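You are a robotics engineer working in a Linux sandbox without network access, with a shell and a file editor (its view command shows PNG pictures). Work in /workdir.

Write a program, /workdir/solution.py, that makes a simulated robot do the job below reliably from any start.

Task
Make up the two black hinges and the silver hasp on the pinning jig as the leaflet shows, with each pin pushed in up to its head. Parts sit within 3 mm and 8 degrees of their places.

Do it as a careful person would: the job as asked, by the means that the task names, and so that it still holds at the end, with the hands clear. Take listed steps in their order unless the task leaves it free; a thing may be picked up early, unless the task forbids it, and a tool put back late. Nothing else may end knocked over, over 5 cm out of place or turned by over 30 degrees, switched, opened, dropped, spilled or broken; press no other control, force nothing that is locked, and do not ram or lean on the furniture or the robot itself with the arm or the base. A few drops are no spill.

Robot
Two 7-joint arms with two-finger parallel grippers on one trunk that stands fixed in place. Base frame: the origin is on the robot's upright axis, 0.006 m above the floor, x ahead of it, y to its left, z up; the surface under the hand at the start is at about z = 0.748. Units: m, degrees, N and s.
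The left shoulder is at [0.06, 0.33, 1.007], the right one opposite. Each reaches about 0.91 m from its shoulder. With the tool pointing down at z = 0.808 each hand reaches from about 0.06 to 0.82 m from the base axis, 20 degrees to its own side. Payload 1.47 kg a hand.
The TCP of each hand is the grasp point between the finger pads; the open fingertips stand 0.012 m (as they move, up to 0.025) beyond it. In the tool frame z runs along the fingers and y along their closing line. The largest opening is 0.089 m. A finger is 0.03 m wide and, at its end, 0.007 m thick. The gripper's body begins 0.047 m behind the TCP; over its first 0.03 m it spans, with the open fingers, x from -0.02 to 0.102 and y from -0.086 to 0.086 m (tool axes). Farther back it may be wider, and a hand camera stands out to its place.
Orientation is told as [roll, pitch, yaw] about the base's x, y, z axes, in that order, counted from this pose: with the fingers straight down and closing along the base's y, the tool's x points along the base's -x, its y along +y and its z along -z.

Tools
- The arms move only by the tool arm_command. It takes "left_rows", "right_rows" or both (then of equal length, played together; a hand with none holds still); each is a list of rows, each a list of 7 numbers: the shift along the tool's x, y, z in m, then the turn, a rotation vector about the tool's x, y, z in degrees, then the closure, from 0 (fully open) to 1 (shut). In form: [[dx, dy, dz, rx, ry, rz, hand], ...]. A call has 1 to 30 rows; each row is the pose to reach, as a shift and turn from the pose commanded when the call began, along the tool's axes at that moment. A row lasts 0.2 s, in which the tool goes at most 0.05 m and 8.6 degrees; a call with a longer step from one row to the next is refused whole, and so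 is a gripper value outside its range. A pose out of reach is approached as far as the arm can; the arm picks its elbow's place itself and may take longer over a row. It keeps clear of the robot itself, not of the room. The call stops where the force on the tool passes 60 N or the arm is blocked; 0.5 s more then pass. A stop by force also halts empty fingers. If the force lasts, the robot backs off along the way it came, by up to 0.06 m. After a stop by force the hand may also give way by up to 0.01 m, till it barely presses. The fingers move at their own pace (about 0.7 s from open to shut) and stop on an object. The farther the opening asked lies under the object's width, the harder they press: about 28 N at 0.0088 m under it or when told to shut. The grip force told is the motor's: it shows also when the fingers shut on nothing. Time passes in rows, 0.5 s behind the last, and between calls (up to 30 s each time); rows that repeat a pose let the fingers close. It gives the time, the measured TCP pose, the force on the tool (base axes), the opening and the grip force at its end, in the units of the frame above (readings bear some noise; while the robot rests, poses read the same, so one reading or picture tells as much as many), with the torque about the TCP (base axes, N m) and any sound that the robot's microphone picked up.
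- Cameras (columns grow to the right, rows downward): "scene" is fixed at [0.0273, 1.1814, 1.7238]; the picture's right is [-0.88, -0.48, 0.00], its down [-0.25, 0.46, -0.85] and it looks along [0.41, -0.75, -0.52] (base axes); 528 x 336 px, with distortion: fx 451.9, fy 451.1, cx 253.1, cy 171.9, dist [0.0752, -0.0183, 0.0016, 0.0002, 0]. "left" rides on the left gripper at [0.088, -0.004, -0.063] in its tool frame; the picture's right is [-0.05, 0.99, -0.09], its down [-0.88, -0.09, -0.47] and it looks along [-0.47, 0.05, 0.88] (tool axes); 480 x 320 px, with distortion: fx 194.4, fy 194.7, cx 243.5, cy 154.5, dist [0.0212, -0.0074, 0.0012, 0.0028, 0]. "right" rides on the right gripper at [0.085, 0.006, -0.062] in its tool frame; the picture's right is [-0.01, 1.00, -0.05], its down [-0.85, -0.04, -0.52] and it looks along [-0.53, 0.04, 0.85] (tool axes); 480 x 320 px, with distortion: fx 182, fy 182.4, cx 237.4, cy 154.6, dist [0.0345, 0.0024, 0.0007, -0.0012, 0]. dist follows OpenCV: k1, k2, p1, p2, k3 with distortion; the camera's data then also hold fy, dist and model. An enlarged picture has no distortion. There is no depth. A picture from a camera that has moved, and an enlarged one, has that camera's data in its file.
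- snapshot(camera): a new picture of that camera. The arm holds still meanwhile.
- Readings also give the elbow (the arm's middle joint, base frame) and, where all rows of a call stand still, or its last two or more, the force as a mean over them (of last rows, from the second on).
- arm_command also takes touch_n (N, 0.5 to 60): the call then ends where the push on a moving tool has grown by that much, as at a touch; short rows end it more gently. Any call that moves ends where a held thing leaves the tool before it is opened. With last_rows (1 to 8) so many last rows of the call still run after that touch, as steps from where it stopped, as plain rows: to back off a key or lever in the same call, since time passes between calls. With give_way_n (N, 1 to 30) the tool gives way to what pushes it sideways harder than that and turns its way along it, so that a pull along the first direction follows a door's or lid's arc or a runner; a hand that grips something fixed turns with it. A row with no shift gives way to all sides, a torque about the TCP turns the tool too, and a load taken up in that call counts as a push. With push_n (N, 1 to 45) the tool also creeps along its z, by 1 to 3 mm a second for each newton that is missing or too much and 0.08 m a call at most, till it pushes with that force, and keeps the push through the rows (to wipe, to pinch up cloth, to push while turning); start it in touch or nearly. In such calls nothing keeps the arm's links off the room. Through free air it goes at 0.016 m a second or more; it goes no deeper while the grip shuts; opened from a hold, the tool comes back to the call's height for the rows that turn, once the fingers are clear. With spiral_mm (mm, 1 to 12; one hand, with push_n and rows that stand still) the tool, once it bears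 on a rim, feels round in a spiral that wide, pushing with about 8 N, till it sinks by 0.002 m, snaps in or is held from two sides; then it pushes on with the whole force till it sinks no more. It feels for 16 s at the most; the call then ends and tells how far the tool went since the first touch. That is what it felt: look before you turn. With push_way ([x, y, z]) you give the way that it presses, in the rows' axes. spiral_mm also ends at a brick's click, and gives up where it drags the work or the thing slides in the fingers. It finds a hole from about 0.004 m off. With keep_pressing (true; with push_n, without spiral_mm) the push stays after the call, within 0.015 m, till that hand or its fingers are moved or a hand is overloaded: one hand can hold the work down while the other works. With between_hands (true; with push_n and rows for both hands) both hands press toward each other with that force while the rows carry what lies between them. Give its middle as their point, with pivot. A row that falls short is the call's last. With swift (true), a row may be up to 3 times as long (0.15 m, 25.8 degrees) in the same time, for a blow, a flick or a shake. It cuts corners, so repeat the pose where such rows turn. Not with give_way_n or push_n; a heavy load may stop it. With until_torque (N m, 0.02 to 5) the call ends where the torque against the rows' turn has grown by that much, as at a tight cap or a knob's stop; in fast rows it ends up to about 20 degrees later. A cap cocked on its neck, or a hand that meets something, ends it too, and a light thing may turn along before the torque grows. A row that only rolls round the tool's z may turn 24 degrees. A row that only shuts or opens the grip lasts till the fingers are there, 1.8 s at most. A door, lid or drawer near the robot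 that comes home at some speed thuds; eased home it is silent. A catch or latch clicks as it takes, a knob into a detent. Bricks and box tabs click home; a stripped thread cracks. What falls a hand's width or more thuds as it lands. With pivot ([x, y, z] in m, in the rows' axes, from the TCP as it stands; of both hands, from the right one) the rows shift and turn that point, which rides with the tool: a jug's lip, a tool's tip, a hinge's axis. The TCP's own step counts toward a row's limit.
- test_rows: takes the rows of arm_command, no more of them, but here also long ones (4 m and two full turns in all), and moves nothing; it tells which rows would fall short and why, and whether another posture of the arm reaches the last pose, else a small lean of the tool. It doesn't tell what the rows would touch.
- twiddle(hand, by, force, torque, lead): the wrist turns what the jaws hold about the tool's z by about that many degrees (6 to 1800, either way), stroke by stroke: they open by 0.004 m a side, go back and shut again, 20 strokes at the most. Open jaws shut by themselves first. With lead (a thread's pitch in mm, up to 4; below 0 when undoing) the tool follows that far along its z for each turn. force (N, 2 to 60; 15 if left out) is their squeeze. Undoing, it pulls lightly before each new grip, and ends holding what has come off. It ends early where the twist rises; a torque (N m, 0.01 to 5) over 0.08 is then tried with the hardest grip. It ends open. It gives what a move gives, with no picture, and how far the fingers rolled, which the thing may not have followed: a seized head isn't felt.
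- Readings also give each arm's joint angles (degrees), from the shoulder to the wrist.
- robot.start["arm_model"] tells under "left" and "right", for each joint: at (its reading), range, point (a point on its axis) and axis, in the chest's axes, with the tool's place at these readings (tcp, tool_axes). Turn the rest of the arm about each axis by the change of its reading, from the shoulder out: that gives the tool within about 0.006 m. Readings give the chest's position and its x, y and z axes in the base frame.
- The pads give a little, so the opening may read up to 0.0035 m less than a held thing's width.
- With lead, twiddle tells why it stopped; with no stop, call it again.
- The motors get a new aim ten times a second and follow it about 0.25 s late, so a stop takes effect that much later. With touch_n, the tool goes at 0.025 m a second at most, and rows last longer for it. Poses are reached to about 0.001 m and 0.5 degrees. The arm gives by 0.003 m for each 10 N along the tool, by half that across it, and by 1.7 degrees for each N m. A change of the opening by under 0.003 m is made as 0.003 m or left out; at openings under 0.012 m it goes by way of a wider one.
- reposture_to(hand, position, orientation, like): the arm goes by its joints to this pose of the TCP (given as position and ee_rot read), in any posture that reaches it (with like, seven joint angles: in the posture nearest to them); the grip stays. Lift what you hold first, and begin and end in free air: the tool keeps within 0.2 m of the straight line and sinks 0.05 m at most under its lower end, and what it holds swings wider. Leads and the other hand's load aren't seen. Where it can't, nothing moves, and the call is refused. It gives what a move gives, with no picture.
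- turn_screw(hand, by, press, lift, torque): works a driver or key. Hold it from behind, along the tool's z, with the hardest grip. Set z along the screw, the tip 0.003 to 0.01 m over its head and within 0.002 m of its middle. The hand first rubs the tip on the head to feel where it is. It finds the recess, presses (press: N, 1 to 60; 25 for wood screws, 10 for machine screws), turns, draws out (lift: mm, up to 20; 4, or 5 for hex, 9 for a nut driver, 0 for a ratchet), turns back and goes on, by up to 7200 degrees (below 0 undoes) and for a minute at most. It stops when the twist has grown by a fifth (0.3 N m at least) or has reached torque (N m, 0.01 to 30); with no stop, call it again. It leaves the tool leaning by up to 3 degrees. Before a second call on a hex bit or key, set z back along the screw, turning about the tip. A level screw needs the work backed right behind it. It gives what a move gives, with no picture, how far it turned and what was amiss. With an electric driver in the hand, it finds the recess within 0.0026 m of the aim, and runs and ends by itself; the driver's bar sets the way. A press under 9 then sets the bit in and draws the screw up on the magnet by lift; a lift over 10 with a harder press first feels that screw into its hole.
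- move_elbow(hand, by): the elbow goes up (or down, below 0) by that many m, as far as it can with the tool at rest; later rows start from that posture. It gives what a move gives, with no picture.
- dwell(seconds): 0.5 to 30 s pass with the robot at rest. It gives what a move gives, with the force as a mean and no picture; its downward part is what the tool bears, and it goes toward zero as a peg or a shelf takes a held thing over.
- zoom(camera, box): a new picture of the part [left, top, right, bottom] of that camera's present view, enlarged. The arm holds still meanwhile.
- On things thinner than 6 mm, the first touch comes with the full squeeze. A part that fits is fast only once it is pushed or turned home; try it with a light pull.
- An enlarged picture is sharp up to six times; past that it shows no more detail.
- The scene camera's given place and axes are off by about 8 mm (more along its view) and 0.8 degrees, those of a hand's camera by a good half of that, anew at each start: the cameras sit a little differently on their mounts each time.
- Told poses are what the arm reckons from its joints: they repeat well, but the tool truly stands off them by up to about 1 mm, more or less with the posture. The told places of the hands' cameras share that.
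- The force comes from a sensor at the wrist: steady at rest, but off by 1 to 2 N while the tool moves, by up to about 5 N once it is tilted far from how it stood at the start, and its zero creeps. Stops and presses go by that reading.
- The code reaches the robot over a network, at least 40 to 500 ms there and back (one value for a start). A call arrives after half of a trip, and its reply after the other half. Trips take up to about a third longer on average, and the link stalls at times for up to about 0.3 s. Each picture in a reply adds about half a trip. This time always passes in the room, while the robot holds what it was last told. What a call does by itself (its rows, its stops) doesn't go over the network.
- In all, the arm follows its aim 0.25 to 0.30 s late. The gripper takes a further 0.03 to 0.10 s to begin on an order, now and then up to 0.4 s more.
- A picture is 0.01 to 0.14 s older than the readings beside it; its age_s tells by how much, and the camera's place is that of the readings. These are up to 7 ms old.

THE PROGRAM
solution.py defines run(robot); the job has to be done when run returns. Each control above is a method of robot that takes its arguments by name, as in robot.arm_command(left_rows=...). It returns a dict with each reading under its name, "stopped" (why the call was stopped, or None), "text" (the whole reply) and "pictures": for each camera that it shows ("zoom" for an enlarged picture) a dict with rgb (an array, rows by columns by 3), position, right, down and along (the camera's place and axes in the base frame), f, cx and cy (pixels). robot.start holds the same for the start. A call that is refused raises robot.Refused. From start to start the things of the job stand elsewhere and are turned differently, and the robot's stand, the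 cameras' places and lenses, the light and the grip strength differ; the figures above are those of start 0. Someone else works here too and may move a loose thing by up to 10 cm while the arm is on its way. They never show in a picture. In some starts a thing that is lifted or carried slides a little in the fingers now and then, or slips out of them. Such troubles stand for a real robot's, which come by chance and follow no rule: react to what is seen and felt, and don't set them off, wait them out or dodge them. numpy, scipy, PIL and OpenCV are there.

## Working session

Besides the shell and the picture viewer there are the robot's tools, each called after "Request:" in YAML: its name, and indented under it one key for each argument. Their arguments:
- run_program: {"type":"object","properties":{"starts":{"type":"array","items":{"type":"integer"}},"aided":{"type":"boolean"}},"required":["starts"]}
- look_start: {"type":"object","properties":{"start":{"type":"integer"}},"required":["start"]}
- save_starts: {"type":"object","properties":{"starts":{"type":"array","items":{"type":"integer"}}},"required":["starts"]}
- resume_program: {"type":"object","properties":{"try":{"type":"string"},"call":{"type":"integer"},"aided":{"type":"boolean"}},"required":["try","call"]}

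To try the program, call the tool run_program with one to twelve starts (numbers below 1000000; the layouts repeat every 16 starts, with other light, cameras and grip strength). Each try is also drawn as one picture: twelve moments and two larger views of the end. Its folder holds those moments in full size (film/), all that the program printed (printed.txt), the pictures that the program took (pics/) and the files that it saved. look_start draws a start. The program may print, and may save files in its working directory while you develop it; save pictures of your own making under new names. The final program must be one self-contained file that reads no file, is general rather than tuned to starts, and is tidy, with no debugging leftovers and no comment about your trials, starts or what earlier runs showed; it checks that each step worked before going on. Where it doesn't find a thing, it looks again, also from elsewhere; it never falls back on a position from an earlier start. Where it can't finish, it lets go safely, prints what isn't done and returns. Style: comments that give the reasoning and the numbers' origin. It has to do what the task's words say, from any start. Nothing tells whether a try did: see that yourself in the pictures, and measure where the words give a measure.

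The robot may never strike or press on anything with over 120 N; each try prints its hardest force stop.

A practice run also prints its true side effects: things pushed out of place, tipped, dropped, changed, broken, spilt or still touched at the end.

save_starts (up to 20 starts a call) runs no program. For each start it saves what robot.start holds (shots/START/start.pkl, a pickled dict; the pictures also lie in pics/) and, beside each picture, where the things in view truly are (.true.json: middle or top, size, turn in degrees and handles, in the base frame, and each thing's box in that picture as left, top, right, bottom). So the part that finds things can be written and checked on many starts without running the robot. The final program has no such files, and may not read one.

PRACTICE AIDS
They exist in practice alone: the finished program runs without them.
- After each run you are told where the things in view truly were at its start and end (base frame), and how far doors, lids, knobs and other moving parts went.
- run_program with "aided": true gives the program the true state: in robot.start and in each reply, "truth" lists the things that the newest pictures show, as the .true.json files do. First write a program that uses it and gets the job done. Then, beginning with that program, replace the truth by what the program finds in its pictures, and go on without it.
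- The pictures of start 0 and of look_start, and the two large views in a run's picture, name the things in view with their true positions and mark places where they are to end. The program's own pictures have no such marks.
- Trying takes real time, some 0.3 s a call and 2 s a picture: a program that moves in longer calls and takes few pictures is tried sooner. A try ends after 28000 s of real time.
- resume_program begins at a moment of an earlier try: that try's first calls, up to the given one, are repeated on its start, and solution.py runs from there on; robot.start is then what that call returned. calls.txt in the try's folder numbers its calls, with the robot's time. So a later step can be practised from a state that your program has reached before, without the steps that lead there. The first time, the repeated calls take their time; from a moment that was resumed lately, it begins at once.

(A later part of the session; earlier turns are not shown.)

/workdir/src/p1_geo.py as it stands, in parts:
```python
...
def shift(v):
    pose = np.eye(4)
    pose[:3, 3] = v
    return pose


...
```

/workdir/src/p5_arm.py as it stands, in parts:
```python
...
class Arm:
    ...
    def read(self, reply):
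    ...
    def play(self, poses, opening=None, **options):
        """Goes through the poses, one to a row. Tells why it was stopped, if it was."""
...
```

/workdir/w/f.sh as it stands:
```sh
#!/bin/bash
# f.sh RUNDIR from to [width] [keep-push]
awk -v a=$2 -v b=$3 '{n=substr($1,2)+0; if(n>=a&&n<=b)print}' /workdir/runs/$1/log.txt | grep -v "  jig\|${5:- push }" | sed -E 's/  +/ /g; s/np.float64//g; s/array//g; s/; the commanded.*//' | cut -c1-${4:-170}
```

View /workdir/runs/037_start66/film.png

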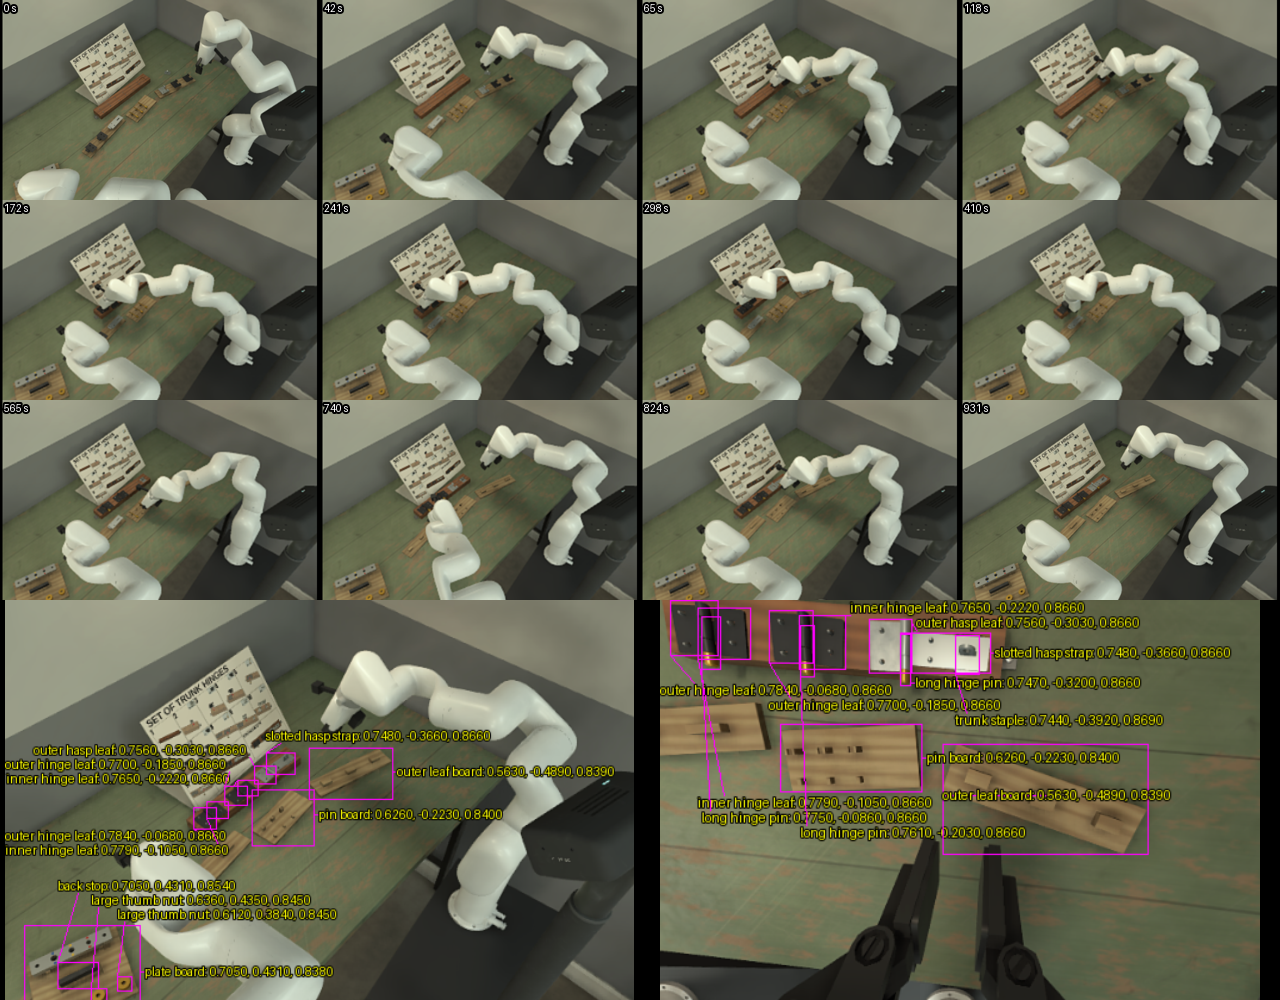

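```bash
cd /workdir && w/f.sh 037_start66 78 150 220 zzz | grep  " at \|carry\|seat\|TEXT"; sed -n 103,115p runs/037_start66/calls.txt; cat > solution.py <<'P'
import pickle
def run(robot):
    print(robot.start['text'])
    r=robot.zoom(camera='scene',box=[110,30,270,150])
    print([t for t in r['truth'] if t['name'] in ('leaflet','outer hinge leaf')])
    r=robot.zoom(camera='right',box=[120,60,360,240])
    print([t for t in r['truth'] if t['name'] in ('leaflet','outer hinge leaf')])
    robot.snapshot(camera='left')
P
```

```text
[81 126s] at right [ 469.4 -470.7 1020.7] [ -1.4 -30. -17.1 146.5 -14.7 32.8 9.2] [ -43.9 -342.9 1285.9]
[83 127s] at right [ 490.2 -403.4 1021. ] [ -0.5 -28. -7.5 145.6 -15.2 33.3 20.1] [ -32. -336. 1290.]
[84 127s] carry 22.620008203530876 right (([ -8.93, -23.35, 0. ]), (-20.918312126710198))
[85 135s] at right [ 540. -500.2 934.9] [ 0. -4.1 -19.5 136.8 -5.5 22.2 5.8] [ 88. -347.8 1302.9]
[99 155s] at right [763.6 -84.7 910.2] [ 23.5 43.4 -2.6 71.8 -14.5 43.5 37.6] [ 281. -237. 1184.1]
[107 163s] seat [-0.25 0.41 4.92] [-0.4 -1. 0. ]
[109 168s] seat [-0.11 0.63 4.43] [-0.5 -1.1 -0.3]
[111 173s] seat [-0.34 0.3 4.43] [-0.2 -0.6 -0.5]
[113 178s] seat [-0.3 0.51 4.33] [-0.4 -1.3 0. ]
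[117 188s] at right [518.3 -68.3 884. ] [ 17.6 5.4 11.9 136. -2.3 13.5 1.1] [ 132.2 -296.1 1294.3]
[125 202s] at left [440.5 17.4 989.2] [ 24. -14.3 15.5 139.8 7.6 24.3 -4.9] [ 33.1 326.8 1302.8]
[127 204s] at left [485.6 72.4 989.6] [ 23.6 -12.8 6.8 138.3 13.1 25.2 -18.5] [ 45. 330. 1304.]
[128 204s] carry 22.620008202628085 right (([ 12.67, -21.55, 0. ]), (30.453543018944284))
[132 214s] at right [520. -72.2 914.3] [ 11.8 1.7 17.4 134.2 -0.1 19.4 -1.3] [ 113.9 -303. 1298. ]
[146 234s] at right [763.4 -84.4 910.6] [ 20.9 43.6 1.6 71.3 -18.9 44.6 40.2] [ 284.1 -243.1 1183. ]
103 157.4 s zoom
104 158.7 s arm_command
105 159.8 s arm_command
106 160.8 s arm_command
107 162.8 s arm_command
108 166.5 s arm_command
109 167.9 s arm_command
110 171.5 s arm_command
111 172.8 s arm_command
112 176.4 s arm_command
113 177.7 s arm_command
114 181.5 s arm_command
115 183.2 s arm_command
```

Request:
resume_program:
  try: "037_start66"
  call: 109
  aided: true

```text
start 66: the program ran to its end; ended at 169 s after 3 calls; force stops 0; side effects: hj outer0 is still touched; picture: runs/038_start66/film.png
truly, at the start (base frame, m): outer hinge leaf middle [0.562, -0.491, 0.856], turned -111.0 degrees; inner hinge leaf middle [0.667, 0.15, 0.855], turned -88.0 degrees; long hinge pin middle [0.623, -0.149, 0.853], turned -89.0 degrees; outer hinge leaf middle [0.529, -0.578, 0.856], turned -111.0 degrees; inner hinge leaf middle [0.67, 0.066, 0.855], turned -88.0 degrees; long hinge pin middle [0.624, -0.192, 0.853], turned -89.0 degrees; outer hasp leaf middle [0.595, -0.405, 0.856], turned -111.0 degrees; slotted hasp strap middle [0.673, -0.046, 0.855], turned -88.0 degrees; long hinge pin middle [0.625, -0.234, 0.853], turned -89.0 degrees; trunk staple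 middle [0.673, -0.563, 0.84], turned -71.0 degrees; large thumb nut middle [0.612, 0.384, 0.845], turned -115.0 degrees; large thumb nut middle [0.636, 0.435, 0.845], turned -115.0 degrees; spacer sleeve middle [0.658, 0.484, 0.848], turned -115.0 degrees; back stop middle [0.705, 0.431, 0.854], turned -115.0 degrees; plate board middle [0.705, 0.431, 0.838], turned -115.0 degrees; outer leaf board middle [0.563, -0.489, 0.839], turned -111.0 degrees
truly, at the end (base frame, m): outer hinge leaf middle [0.783, -0.067, 0.87], turned -97.0 degrees; inner hinge leaf middle [0.667, 0.15, 0.855], turned -88.0 degrees; long hinge pin middle [0.623, -0.149, 0.853], turned -89.0 degrees; inner hinge leaf middle [0.67, 0.066, 0.855], turned -88.0 degrees; long hinge pin middle [0.624, -0.192, 0.853], turned -89.0 degrees; slotted hasp strap middle [0.673, -0.046, 0.855], turned -88.0 degrees; long hinge pin middle [0.625, -0.234, 0.853], turned -89.0 degrees; inner leaf board middle [0.67, 0.042, 0.838], turned -88.0 degrees; pin board middle [0.626, -0.223, 0.84], turned -89.0 degrees; large thumb nut middle [0.612, 0.384, 0.845], turned -115.0 degrees; leaflet middle [0.937, -0.311, 0.961], turned -91.0 degrees; large thumb nut middle [0.636, 0.435, 0.845], turned -115.0 degrees; back stop middle [0.705, 0.431, 0.854], turned -115.0 degrees; plate board middle [0.705, 0.431, 0.838], turned -115.0 degrees; guide plate middle [0.766, 0.403, 0.854], turned 65.0 degrees; spacer sleeve middle [0.658, 0.484, 0.848], turned -115.0 degrees
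t: 167.9
left_position: [0.5764, 0.2701, 1.0733]
left_ee_rot: [0.1, 19.9, 173.6]
left_force: [-0.5, 0.2, 0.5]
left_torque: [-0.04, -0.04, 0.0]
left_width: 0.014
left_grip_force: 0.0
left_joint angles: [6.9, -7.4, -0.3, 114.2, 0.0, 53.3, 0.2]
left_elbow: [0.0738, 0.3287, 1.3041]
right_position: [0.7634, -0.083, 0.8944]
right_ee_rot: [-0.4, 25.2, 173.1]
right_force: [-0.5, -1.1, -0.3]
right_torque: [0.1, 0.0, 0.05]
right_width: 0.0115
right_grip_force: 27.5
right_joint angles: [23.7, 44.3, -2.8, 73.0, -14.7, 41.2, 38.2]
right_elbow: [0.2831, -0.235, 1.1801]
right joints allow a turn about the tool's z of: [160.0, -230.0]
chest position: [0.0001, 0.0001, 1.0071]
chest axes: [[1.0, 0.0, 0.0], [0.0, 1.0, 0.0], [0.0, 0.0, 1.0]]
stopped in row 4 (right hand): the force on the tool changed by as much as was asked; the commanded pose now lies on the row's line, as far along as the tool got
[{'name': 'outer hinge leaf', 'centre': [0.783, -0.067, 0.87], 'size': [0.049, 0.051, 0.012], 'yaw': -97.0, 'tilt': 0, 'foot_top_z': [0.864, 0.876]}, {'name': 'outer hinge leaf', 'centre': [0.529, -0.578, 0.856], 'size': [0.049, 0.051, 0.012], 'yaw': -111.0, 'tilt': 0, 'foot_top_z': [0.85, 0.862]}, {'name': 'leaflet', 'centre': [0.937, -0.311, 0.961], 'size': [0.441, 0.208, 0.268], 'yaw': -91.0, 'tilt': 0, 'foot_top_z': [0.827, 1.095]}]
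[{'name': 'outer hinge leaf', 'centre': [0.783, -0.067, 0.87], 'size': [0.049, 0.051, 0.012], 'yaw': -97.0, 'tilt': 0, 'foot_top_z': [0.864, 0.876]}, {'name': 'outer hinge leaf', 'centre': [0.529, -0.578, 0.856], 'size': [0.049, 0.051, 0.012], 'yaw': -111.0, 'tilt': 0, 'foot_top_z': [0.85, 0.862]}, {'name': 'leaflet', 'centre': [0.937, -0.311, 0.961], 'size': [0.441, 0.208, 0.268], 'yaw': -91.0, 'tilt': 0, 'foot_top_z': [0.827, 1.095]}]
```

```bash
cd /workdir && cut -c1-700 runs/038_start66/printed.txt; ls runs/038_start66/pics; python - <<'P'
import cv2,glob,numpy as np
ims=[cv2.imread(f) for f in sorted(glob.glob('/workdir/runs/038_start66/pics/*.png'))[-3:]]
cv2.imwrite('/workdir/w/a.png',np.hstack([cv2.resize(i,(560,380)) for i in ims]))
P
```

```text
t: 167.9
left_position: [0.5764, 0.2701, 1.0733]
left_ee_rot: [0.1, 19.9, 173.6]
left_force: [-0.5, 0.2, 0.5]
left_torque: [-0.04, -0.04, 0.0]
left_width: 0.014
left_grip_force: 0.0
left_joint angles: [6.9, -7.4, -0.3, 114.2, 0.0, 53.3, 0.2]
left_elbow: [0.0738, 0.3287, 1.3041]
right_position: [0.7634, -0.083, 0.8944]
right_ee_rot: [-0.4, 25.2, 173.1]
right_force: [-0.5, -1.1, -0.3]
right_torque: [0.1, 0.0, 0.05]
right_width: 0.0115
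right_grip_force: 27.5
right_joint angles: [23.7, 44.3, -2.8, 73.0, -14.7, 41.2, 38.2]
right_elbow: [0.2831, -0.235, 1.1801]
right joints allow a turn about the tool's z of: [160.0, -230.0]
chest position: [0.0001, 0.0001, 1.0071]
chest axes: [[1.0, 0.0, 0.0], [0.0, 1.0, 0.0], [0.0, 0.0, 1.0]]
stopped in row 4 (right hand): the force on the tool changed by as much as was asked; the commanded pose now lies on the row's line, as far along as the tool got
[{'name': 'outer hinge leaf', 'centre': [0.783, -0.067, 0.87], 'size': [0.049, 0.051, 0.012], 'yaw': -97.0, 'tilt': 0, 'foot_top_z': [0.864, 0.876]}, {'name': 'outer hinge leaf', 'centre': [0.529, -0.578, 0.856], 'size': [0.049, 0.051, 0.012], 'yaw': -111.0, 'tilt': 0, 'foot_top_z': [0.85, 0.862]}, {'name': 'leaflet', 'centre': [0.937, -0.311, 0.961], 'size': [0.441, 0.208, 0.268], 'yaw': -91.0, 'tilt': 0, 'foot_top_z': [0.827, 1.095]}]
[{'name': 'outer hinge leaf', 'centre': [0.783, -0.067, 0.87], 'size': [0.049, 0.051, 0.012], 'yaw': -97.0, 'tilt': 0, 'foot_top_z': [0.864, 0.876]}, {'name': 'outer hinge leaf', 'centre': [0.529, -0.578, 0.856], 'size': [0.049, 0.051, 0.012], 'yaw': -111.0, 'tilt': 0, 'foot_top_z': [0.85, 0.862]}, {'name': 'leaflet', 'centre': [0.937, -0.311, 0.961], 'size': [0.441, 0.208, 0.268], 'yaw': -91.0, 'tilt': 0, 'foot_top_z': [0.827, 1.095]}]
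132_zoom.json
132_zoom.png
133_zoom.json
133_zoom.png
134_left.json
134_left.png
```

View /workdir/w/a.png

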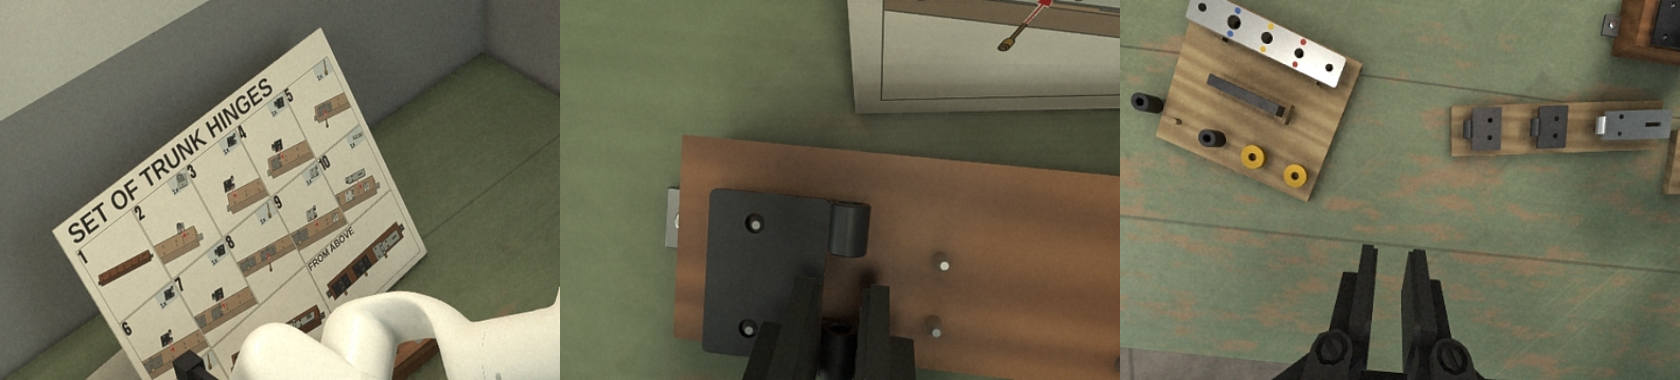

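```bash
cd /workdir && cat src/p1_geo.py src/p2_shapes.py src/p3_vision.py src/p5_arm.py > solution.py && cat >> solution.py <<'P'
np.set_printoptions(suppress=True,precision=2)
def run(robot):
    class S:
        start=dict(robot.start)
        def arm_command(s,**k):
            s.r=robot.arm_command(**k); return s.r
    arm=Arm.__new__(Arm); arm.robot=S(); arm.name='right'; arm.side=-1; arm.read(robot.start); arm.aim=arm.pose; arm.asked=0.0; p0=arm.pose
    for dz in (0,0.7,1.4,2.1,2.8,3.5,4.2,4.9):
        arm.play([shift(-dz*Z)@p0]*3); print(dz,arm.place-p0[:3,3],arm.force,arm.robot.r['right_torque'],arm.opening,[(t['centre'],t['yaw'],t['tilt']) for t in arm.robot.r.get('truth',[]) if t['name']=='outer hinge leaf'][:1])
P
```

```text
(no output)
```

Request:
resume_program:
  try: "037_start66"
  call: 109
  aided: true

```text
start 66: the program ran to its end; ended at 178 s after 8 calls; force stops 0; side effects: hj outer0 is still touched; picture: runs/039_start66/film.png
truly, at the start (base frame, m): outer hinge leaf middle [0.562, -0.491, 0.856], turned -111.0 degrees; inner hinge leaf middle [0.667, 0.15, 0.855], turned -88.0 degrees; long hinge pin middle [0.623, -0.149, 0.853], turned -89.0 degrees; outer hinge leaf middle [0.529, -0.578, 0.856], turned -111.0 degrees; inner hinge leaf middle [0.67, 0.066, 0.855], turned -88.0 degrees; long hinge pin middle [0.624, -0.192, 0.853], turned -89.0 degrees; outer hasp leaf middle [0.595, -0.405, 0.856], turned -111.0 degrees; slotted hasp strap middle [0.673, -0.046, 0.855], turned -88.0 degrees; long hinge pin middle [0.625, -0.234, 0.853], turned -89.0 degrees; trunk staple middle [0.673, -0.563, 0.84], turned -71.0 degrees; large thumb nut middle [0.612, 0.384, 0.845], turned -115.0 degrees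; large thumb nut middle [0.636, 0.435, 0.845], turned -115.0 degrees; spacer sleeve middle [0.658, 0.484, 0.848], turned -115.0 degrees; back stop middle [0.705, 0.431, 0.854], turned -115.0 degrees; plate board middle [0.705, 0.431, 0.838], turned -115.0 degrees; outer leaf board middle [0.563, -0.489, 0.839], turned -111.0 degrees
truly, at the end (base frame, m): outer hinge leaf middle [0.783, -0.067, 0.866], turned -97.0 degrees; inner hinge leaf middle [0.667, 0.15, 0.855], turned -88.0 degrees; long hinge pin middle [0.623, -0.149, 0.853], turned -89.0 degrees; inner hinge leaf middle [0.67, 0.066, 0.855], turned -88.0 degrees; long hinge pin middle [0.624, -0.192, 0.853], turned -89.0 degrees; slotted hasp strap middle [0.673, -0.046, 0.855], turned -88.0 degrees; long hinge pin middle [0.625, -0.234, 0.853], turned -89.0 degrees; inner leaf board middle [0.67, 0.042, 0.838], turned -88.0 degrees; pin board middle [0.626, -0.223, 0.84], turned -89.0 degrees; large thumb nut middle [0.612, 0.384, 0.845], turned -115.0 degrees; leaflet middle [0.937, -0.311, 0.961], turned -91.0 degrees; large thumb nut middle [0.636, 0.435, 0.845], turned -115.0 degrees; back stop middle [0.705, 0.431, 0.854], turned -115.0 degrees; plate board middle [0.705, 0.431, 0.838], turned -115.0 degrees; guide plate middle [0.766, 0.403, 0.854], turned 65.0 degrees; spacer sleeve middle [0.658, 0.484, 0.848], turned -115.0 degrees
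0 [0.  0.  0.4] [-1.1 -1.2 -0.6] [0.07, 0.0, 0.04] 11.5 [([0.783, -0.067, 0.87], -97.0, 0)]
0.7 [0.  0.  0.3] [-0.4 -1.2  0.2] [0.11, 0.04, 0.05] 11.5 [([0.783, -0.067, 0.87], -97.0, 0)]
1.4 [-0.1  0.  -0.6] [-0.5 -0.7 -0.3] [0.07, -0.04, 0.03] 11.5 [([0.783, -0.067, 0.869], -97.0, 0)]
2.1 [-0.1  0.  -0.5] [-0.4 -0.7 -0.1] [0.07, -0.01, 0.03] 11.5 [([0.783, -0.067, 0.869], -97.0, 0)]
2.8 [ 0.1  0.2 -1.7] [-0.2 -1.  -0.5] [0.12, -0.03, 0.05] 11.5 [([0.783, -0.067, 0.868], -97.0, 0)]
3.5 [-0.1  0.1 -3.2] [-0.4 -1.2 -0.4] [0.15, -0.06, 0.07] 11.5 [([0.783, -0.067, 0.867], -97.0, 0)]
4.2 [-0.1  0.1 -3. ] [-0.4 -1.  -0.5] [0.11, -0.05, 0.06] 11.5 [([0.783, -0.067, 0.867], -97.0, 0)]
4.9 [-0.1  0.1 -3.9] [-0.5 -1.1  0.2] [0.13, -0.06, 0.06] 11.5 [([0.783, -0.067, 0.866], -97.0, 0)]
```

```bash
cd /workdir && cat w/seats.py; grep -h " seat " runs/02[5679]_*/log.txt runs/030*/log.txt runs/037*/log.txt | wc -l; python w/seats.py 026 027 029 030 037 | tail -50 | cut -c1-200
```

```text
import re,sys,glob,numpy as np,collections
N=collections.defaultdict(list); G=[]; PL=collections.defaultdict(list)
def vs(l): return [np.array(v.split(),float) for v in re.findall(r'\[([-0-9. e]+)\]',l)]
for d in sorted(sum((glob.glob(f'/workdir/runs/{r}_start*') for r in sys.argv[1:]),[])):
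    cur=[];gap=None
    for l in open(d+'/log.txt'):
        if 'STEP' in l: name=' '.join(l.split()[4:-1])
        if ' seat ' in l: cur.append(vs(l)[0])
        if ' gap ' in l: gap=float(l.split()[3])
        if ' placed ' in l:
            if cur:
                N[name].append(len(cur))
                if len(cur)>1: print(d[-7:],l.split()[0],name,*[c.round(1) for c in cur])
                cur=[]
            if gap is not None and gap<3 and 'outer' in l: G.append(gap+vs(l)[-2][1]); gap=None
            if name in l and name!='pin': PL[name].append(np.r_[vs(l)[-2],vs(l)[-1][2],float(re.search(r'sup (\S+)',l)[1])])
for k,v in N.items(): print(k,collections.Counter(v), np.mean(PL[k],0).round(2), np.std(PL[k],0).round(2), 'minsup',np.min(PL[k],0)[-1])
print('gap to knuckle',np.mean(G).round(2),np.std(G).round(2),np.min(G).round(2),np.max(G).round(2))
259
start33 [355 inner hinge leaf [-0.4  0.5  5.7] [-0.4  0.5  6.2] [0.1 0.1 0.3]
start34 [144 inner hinge leaf [ 0.1 -0.2  3.9] [0.  0.1 3.6] [ 0.  -0.1  3.5] [ 0.3  0.1 -0.1]
start34 [285 outer hinge leaf [0.4 0.7 4.8] [ 0.2 -0.   2.8] [ 0.2  0.  -0.9]
start34 [364 inner hinge leaf [0.2 0.4 4. ] [-0.   0.2  4.2] [0.5 0.2 4.7] [0.  0.6 3.8]
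start35 [225 inner hinge leaf [ 0.4 -0.4  2.6] [ 0.6 -0.2 -1. ]
start35 [687 hasp strap [-0.7  0.6  1.6] [-0.7  0.8  1.5] [-0.7  0.5  1.5] [-0.7  0.9  1.5]
start36 [153 inner hinge leaf [-0.6  0.6  5.2] [-0.  -0.   4.2] [-0.2  0.1  3.5] [-0.2  0.1  3.6]
start37 [152 inner hinge leaf [0.1 0.2 4. ] [-0.   0.3 -0.5]
start38 [407 inner hinge leaf [-0.5 -0.2  3.3] [-0.1 -0.2 -0.4]
start38 [569 outer hasp leaf [-0.   0.6  4.2] [0.2 0.8 0.3]
start38 [606 hasp strap [0.4 0.3 4.4] [0.4 0.4 4.2] [ 0.6  0.5 -0.2]
start39 [330 inner hinge leaf [0.3 0.1 4. ] [-0.   0.  -0.2]
start41 [94 staple [-0.  -0.4  4.5] [-0.4 -0.1  4.5] [-0.5  0.2  4.4] [-0.9  0.4  4.4]
start41 [194 inner hinge leaf [-0.2  0.2  8.8] [ 0.6 -0.9  2. ] [ 0.5 -0.7  2. ] [ 0.3 -0.4 -2. ]
start43 [89 staple [0.6 0.  4.1] [0.5 0.1 0.1]
start45 [328 outer hinge leaf [-0.1  0.1  4.4] [ 0.1 -0.1  3.3] [ 0.2  0.  -0.4]
start47 [151 inner hinge leaf [-0.1  0.   1.2] [-0.1 -0.2  0.2]
start47 [359 inner hinge leaf [ 0.2 -0.3  2. ] [0.1 0.  1. ]
start48 [212 inner hinge leaf [0.1 0.  3.8] [ 0.2  0.1 -0.2]
start54 [141 inner hinge leaf [ 0.3 -0.2  4. ] [ 0.1 -0.2  3.4] [ 0.1 -0.1 -0.1]
start54 [300 inner hinge leaf [-0.1 -0.3  4. ] [-0.  -0.1  3.4] [ 0.1 -0.   4.1] [-0.2 -0.5 -1.2]
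start50 [557 inner hinge leaf [-0.2  0.1  5.2] [-0.   0.5  0.6]
start63 [253 inner hinge leaf [0.  0.3 4.4] [0.6 0.  0.9]
start64 [350 inner hinge leaf [0.6 0.4 4. ] [0.6 0.5 4. ] [ 0.6  0.2 -0.2]
start65 [159 inner hinge leaf [0.  0.4 9.3] [ 0.  -0.8  3.1] [ 0.6 -0.6  3. ] [ 0.4 -0.6 -0.5]
start65 [290 outer hinge leaf [-0.   0.2  4.7] [ 0.3 -0.   4.5] [0.3 0.4 0.2]
start66 [160 outer hinge leaf [-0.2  0.4  4.9] [-0.1  0.6  4.4] [-0.3  0.3  4.4] [-0.3  0.5  4.3] [ 0.   0.5 -0. ]
start66 [193 inner hinge leaf [ 0.  -0.2  3.4] [ 0.2 -0.2 -0.4]
start67 [392 inner hinge leaf [ 0.4  0.2 10.7] [ 0.  -0.2 -0.7]
start68 [148 inner hinge leaf [-0.5  0.3  5.6] [-0.3  0.1  3.8] [-0.4 -0.   3.7] [0.1 0.  0.2]
start68 [267 outer hinge leaf [0.1 0.2 4. ] [ 0.2 -0.1 -0.2]
start68 [300 inner hinge leaf [-0.2  0.   5.5] [-0.  -0.2  4.5] [ 0.1 -0.3 -0. ]
start69 [323 inner hinge leaf [ 0.  -0.1  3.4] [0.7 0.1 4. ] [ 0.1 -0.1 -0.4]
staple Counter({1: 25, 4: 1, 2: 1}) [ 0.    0.02  0.46 -0.03  0.79] [0.3  0.48 1.26 0.23 0.18] minsup 0.32
outer hinge leaf Counter({1: 48, 3: 3, 5: 1, 2: 1}) [-0.16  0.27 -0.07 -0.05  0.9 ] [0.3  0.21 0.04 0.22 0.13] minsup 0.17
inner hinge leaf Counter({1: 29, 2: 11, 4: 7, 3: 5}) [ 0.31  0.25  0.07 -0.24  0.89] [0.32 0.25 0.04 0.33 0.07] minsup 0.39
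outer hasp leaf Counter({1: 25, 2: 1}) [-0.25  0.19  0.08  0.04  0.72] [0.24 0.23 0.06 0.28 0.13] minsup 0.27
hasp strap Counter({1: 24, 4: 1, 3: 1}) [ 0.18  0.25 -0.05 -0.05  0.97] [0.27 0.21 0.05 0.19 0.01] minsup 0.96
gap to knuckle 0.1 0.56 -0.98 1.49
```

```bash
cd /workdir && ls && wc -l src/*.py && cat final.sh build.sh resume.sh
```

```text
__pycache__
build.sh
final.sh
pics
resume.sh
runs
shots
solution.py
src
start0
w
     3 src/_resume.py
    23 src/base0.py
    66 src/base1.py
    40 src/collect.py
    85 src/dbg.py
    17 src/dev_run.py
    40 src/meas.py
    29 src/meas2.py
    84 src/meas_lib.py
    11 src/mont.py
     8 src/p0_head.py
    70 src/p1_geo.py
   302 src/p2_shapes.py
   255 src/p3_vision.py
   220 src/p4_find.py
   242 src/p5_arm.py
   897 src/p6_job.py
   522 src/p6_old.py
    10 src/p7_run.py
    15 src/show.py
    11 src/t1.py
     5 src/t2.py
    26 src/x1.py
     9 src/x2.py
     7 src/x3.py
    16 src/x_drop.py
  3013 total
#!/bin/bash
# final build: no hooks, log lines stripped -> solution.py
cd /workdir/src
cat p0_head.py p1_geo.py p2_shapes.py p3_vision.py p4_find.py p5_arm.py p6_job.py p7_run.py | grep -vE "^\s*(for b in found: )?log\(" > ../solution.py
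cd ..; python -m py_compile solution.py; python -m pyflakes solution.py 2>&1 | head; grep -nE "[^.]log\(|_STATE|_b\(" solution.py; awk 'length>100{print FILENAME": "FNR": "length}' solution.py | tr '\n' ' '; wc -l solution.py
#!/bin/bash
# dev build: library + hooks + job (+ extras) -> solution.py
cd /workdir/src
cat p1_geo.py p2_shapes.py p3_vision.py p4_find.py p5_arm.py dbg.py p6_job.py "$@" > ../solution.py
python -m py_compile ../solution.py
#!/bin/bash
# resume.sh RUN CALL [extra.py] : dev build that goes on from the job's saved state
cd /workdir
python - <<P
import pickle
S=pickle.load(open('runs/$1/states.pkl','rb')); print(sorted(S))
open('src/_resume.py','w').write('\n_RESUME=%r\n_CALLS=$2\n'%S[$2])
P
./build.sh _resume.py $3 dev_run.py
```

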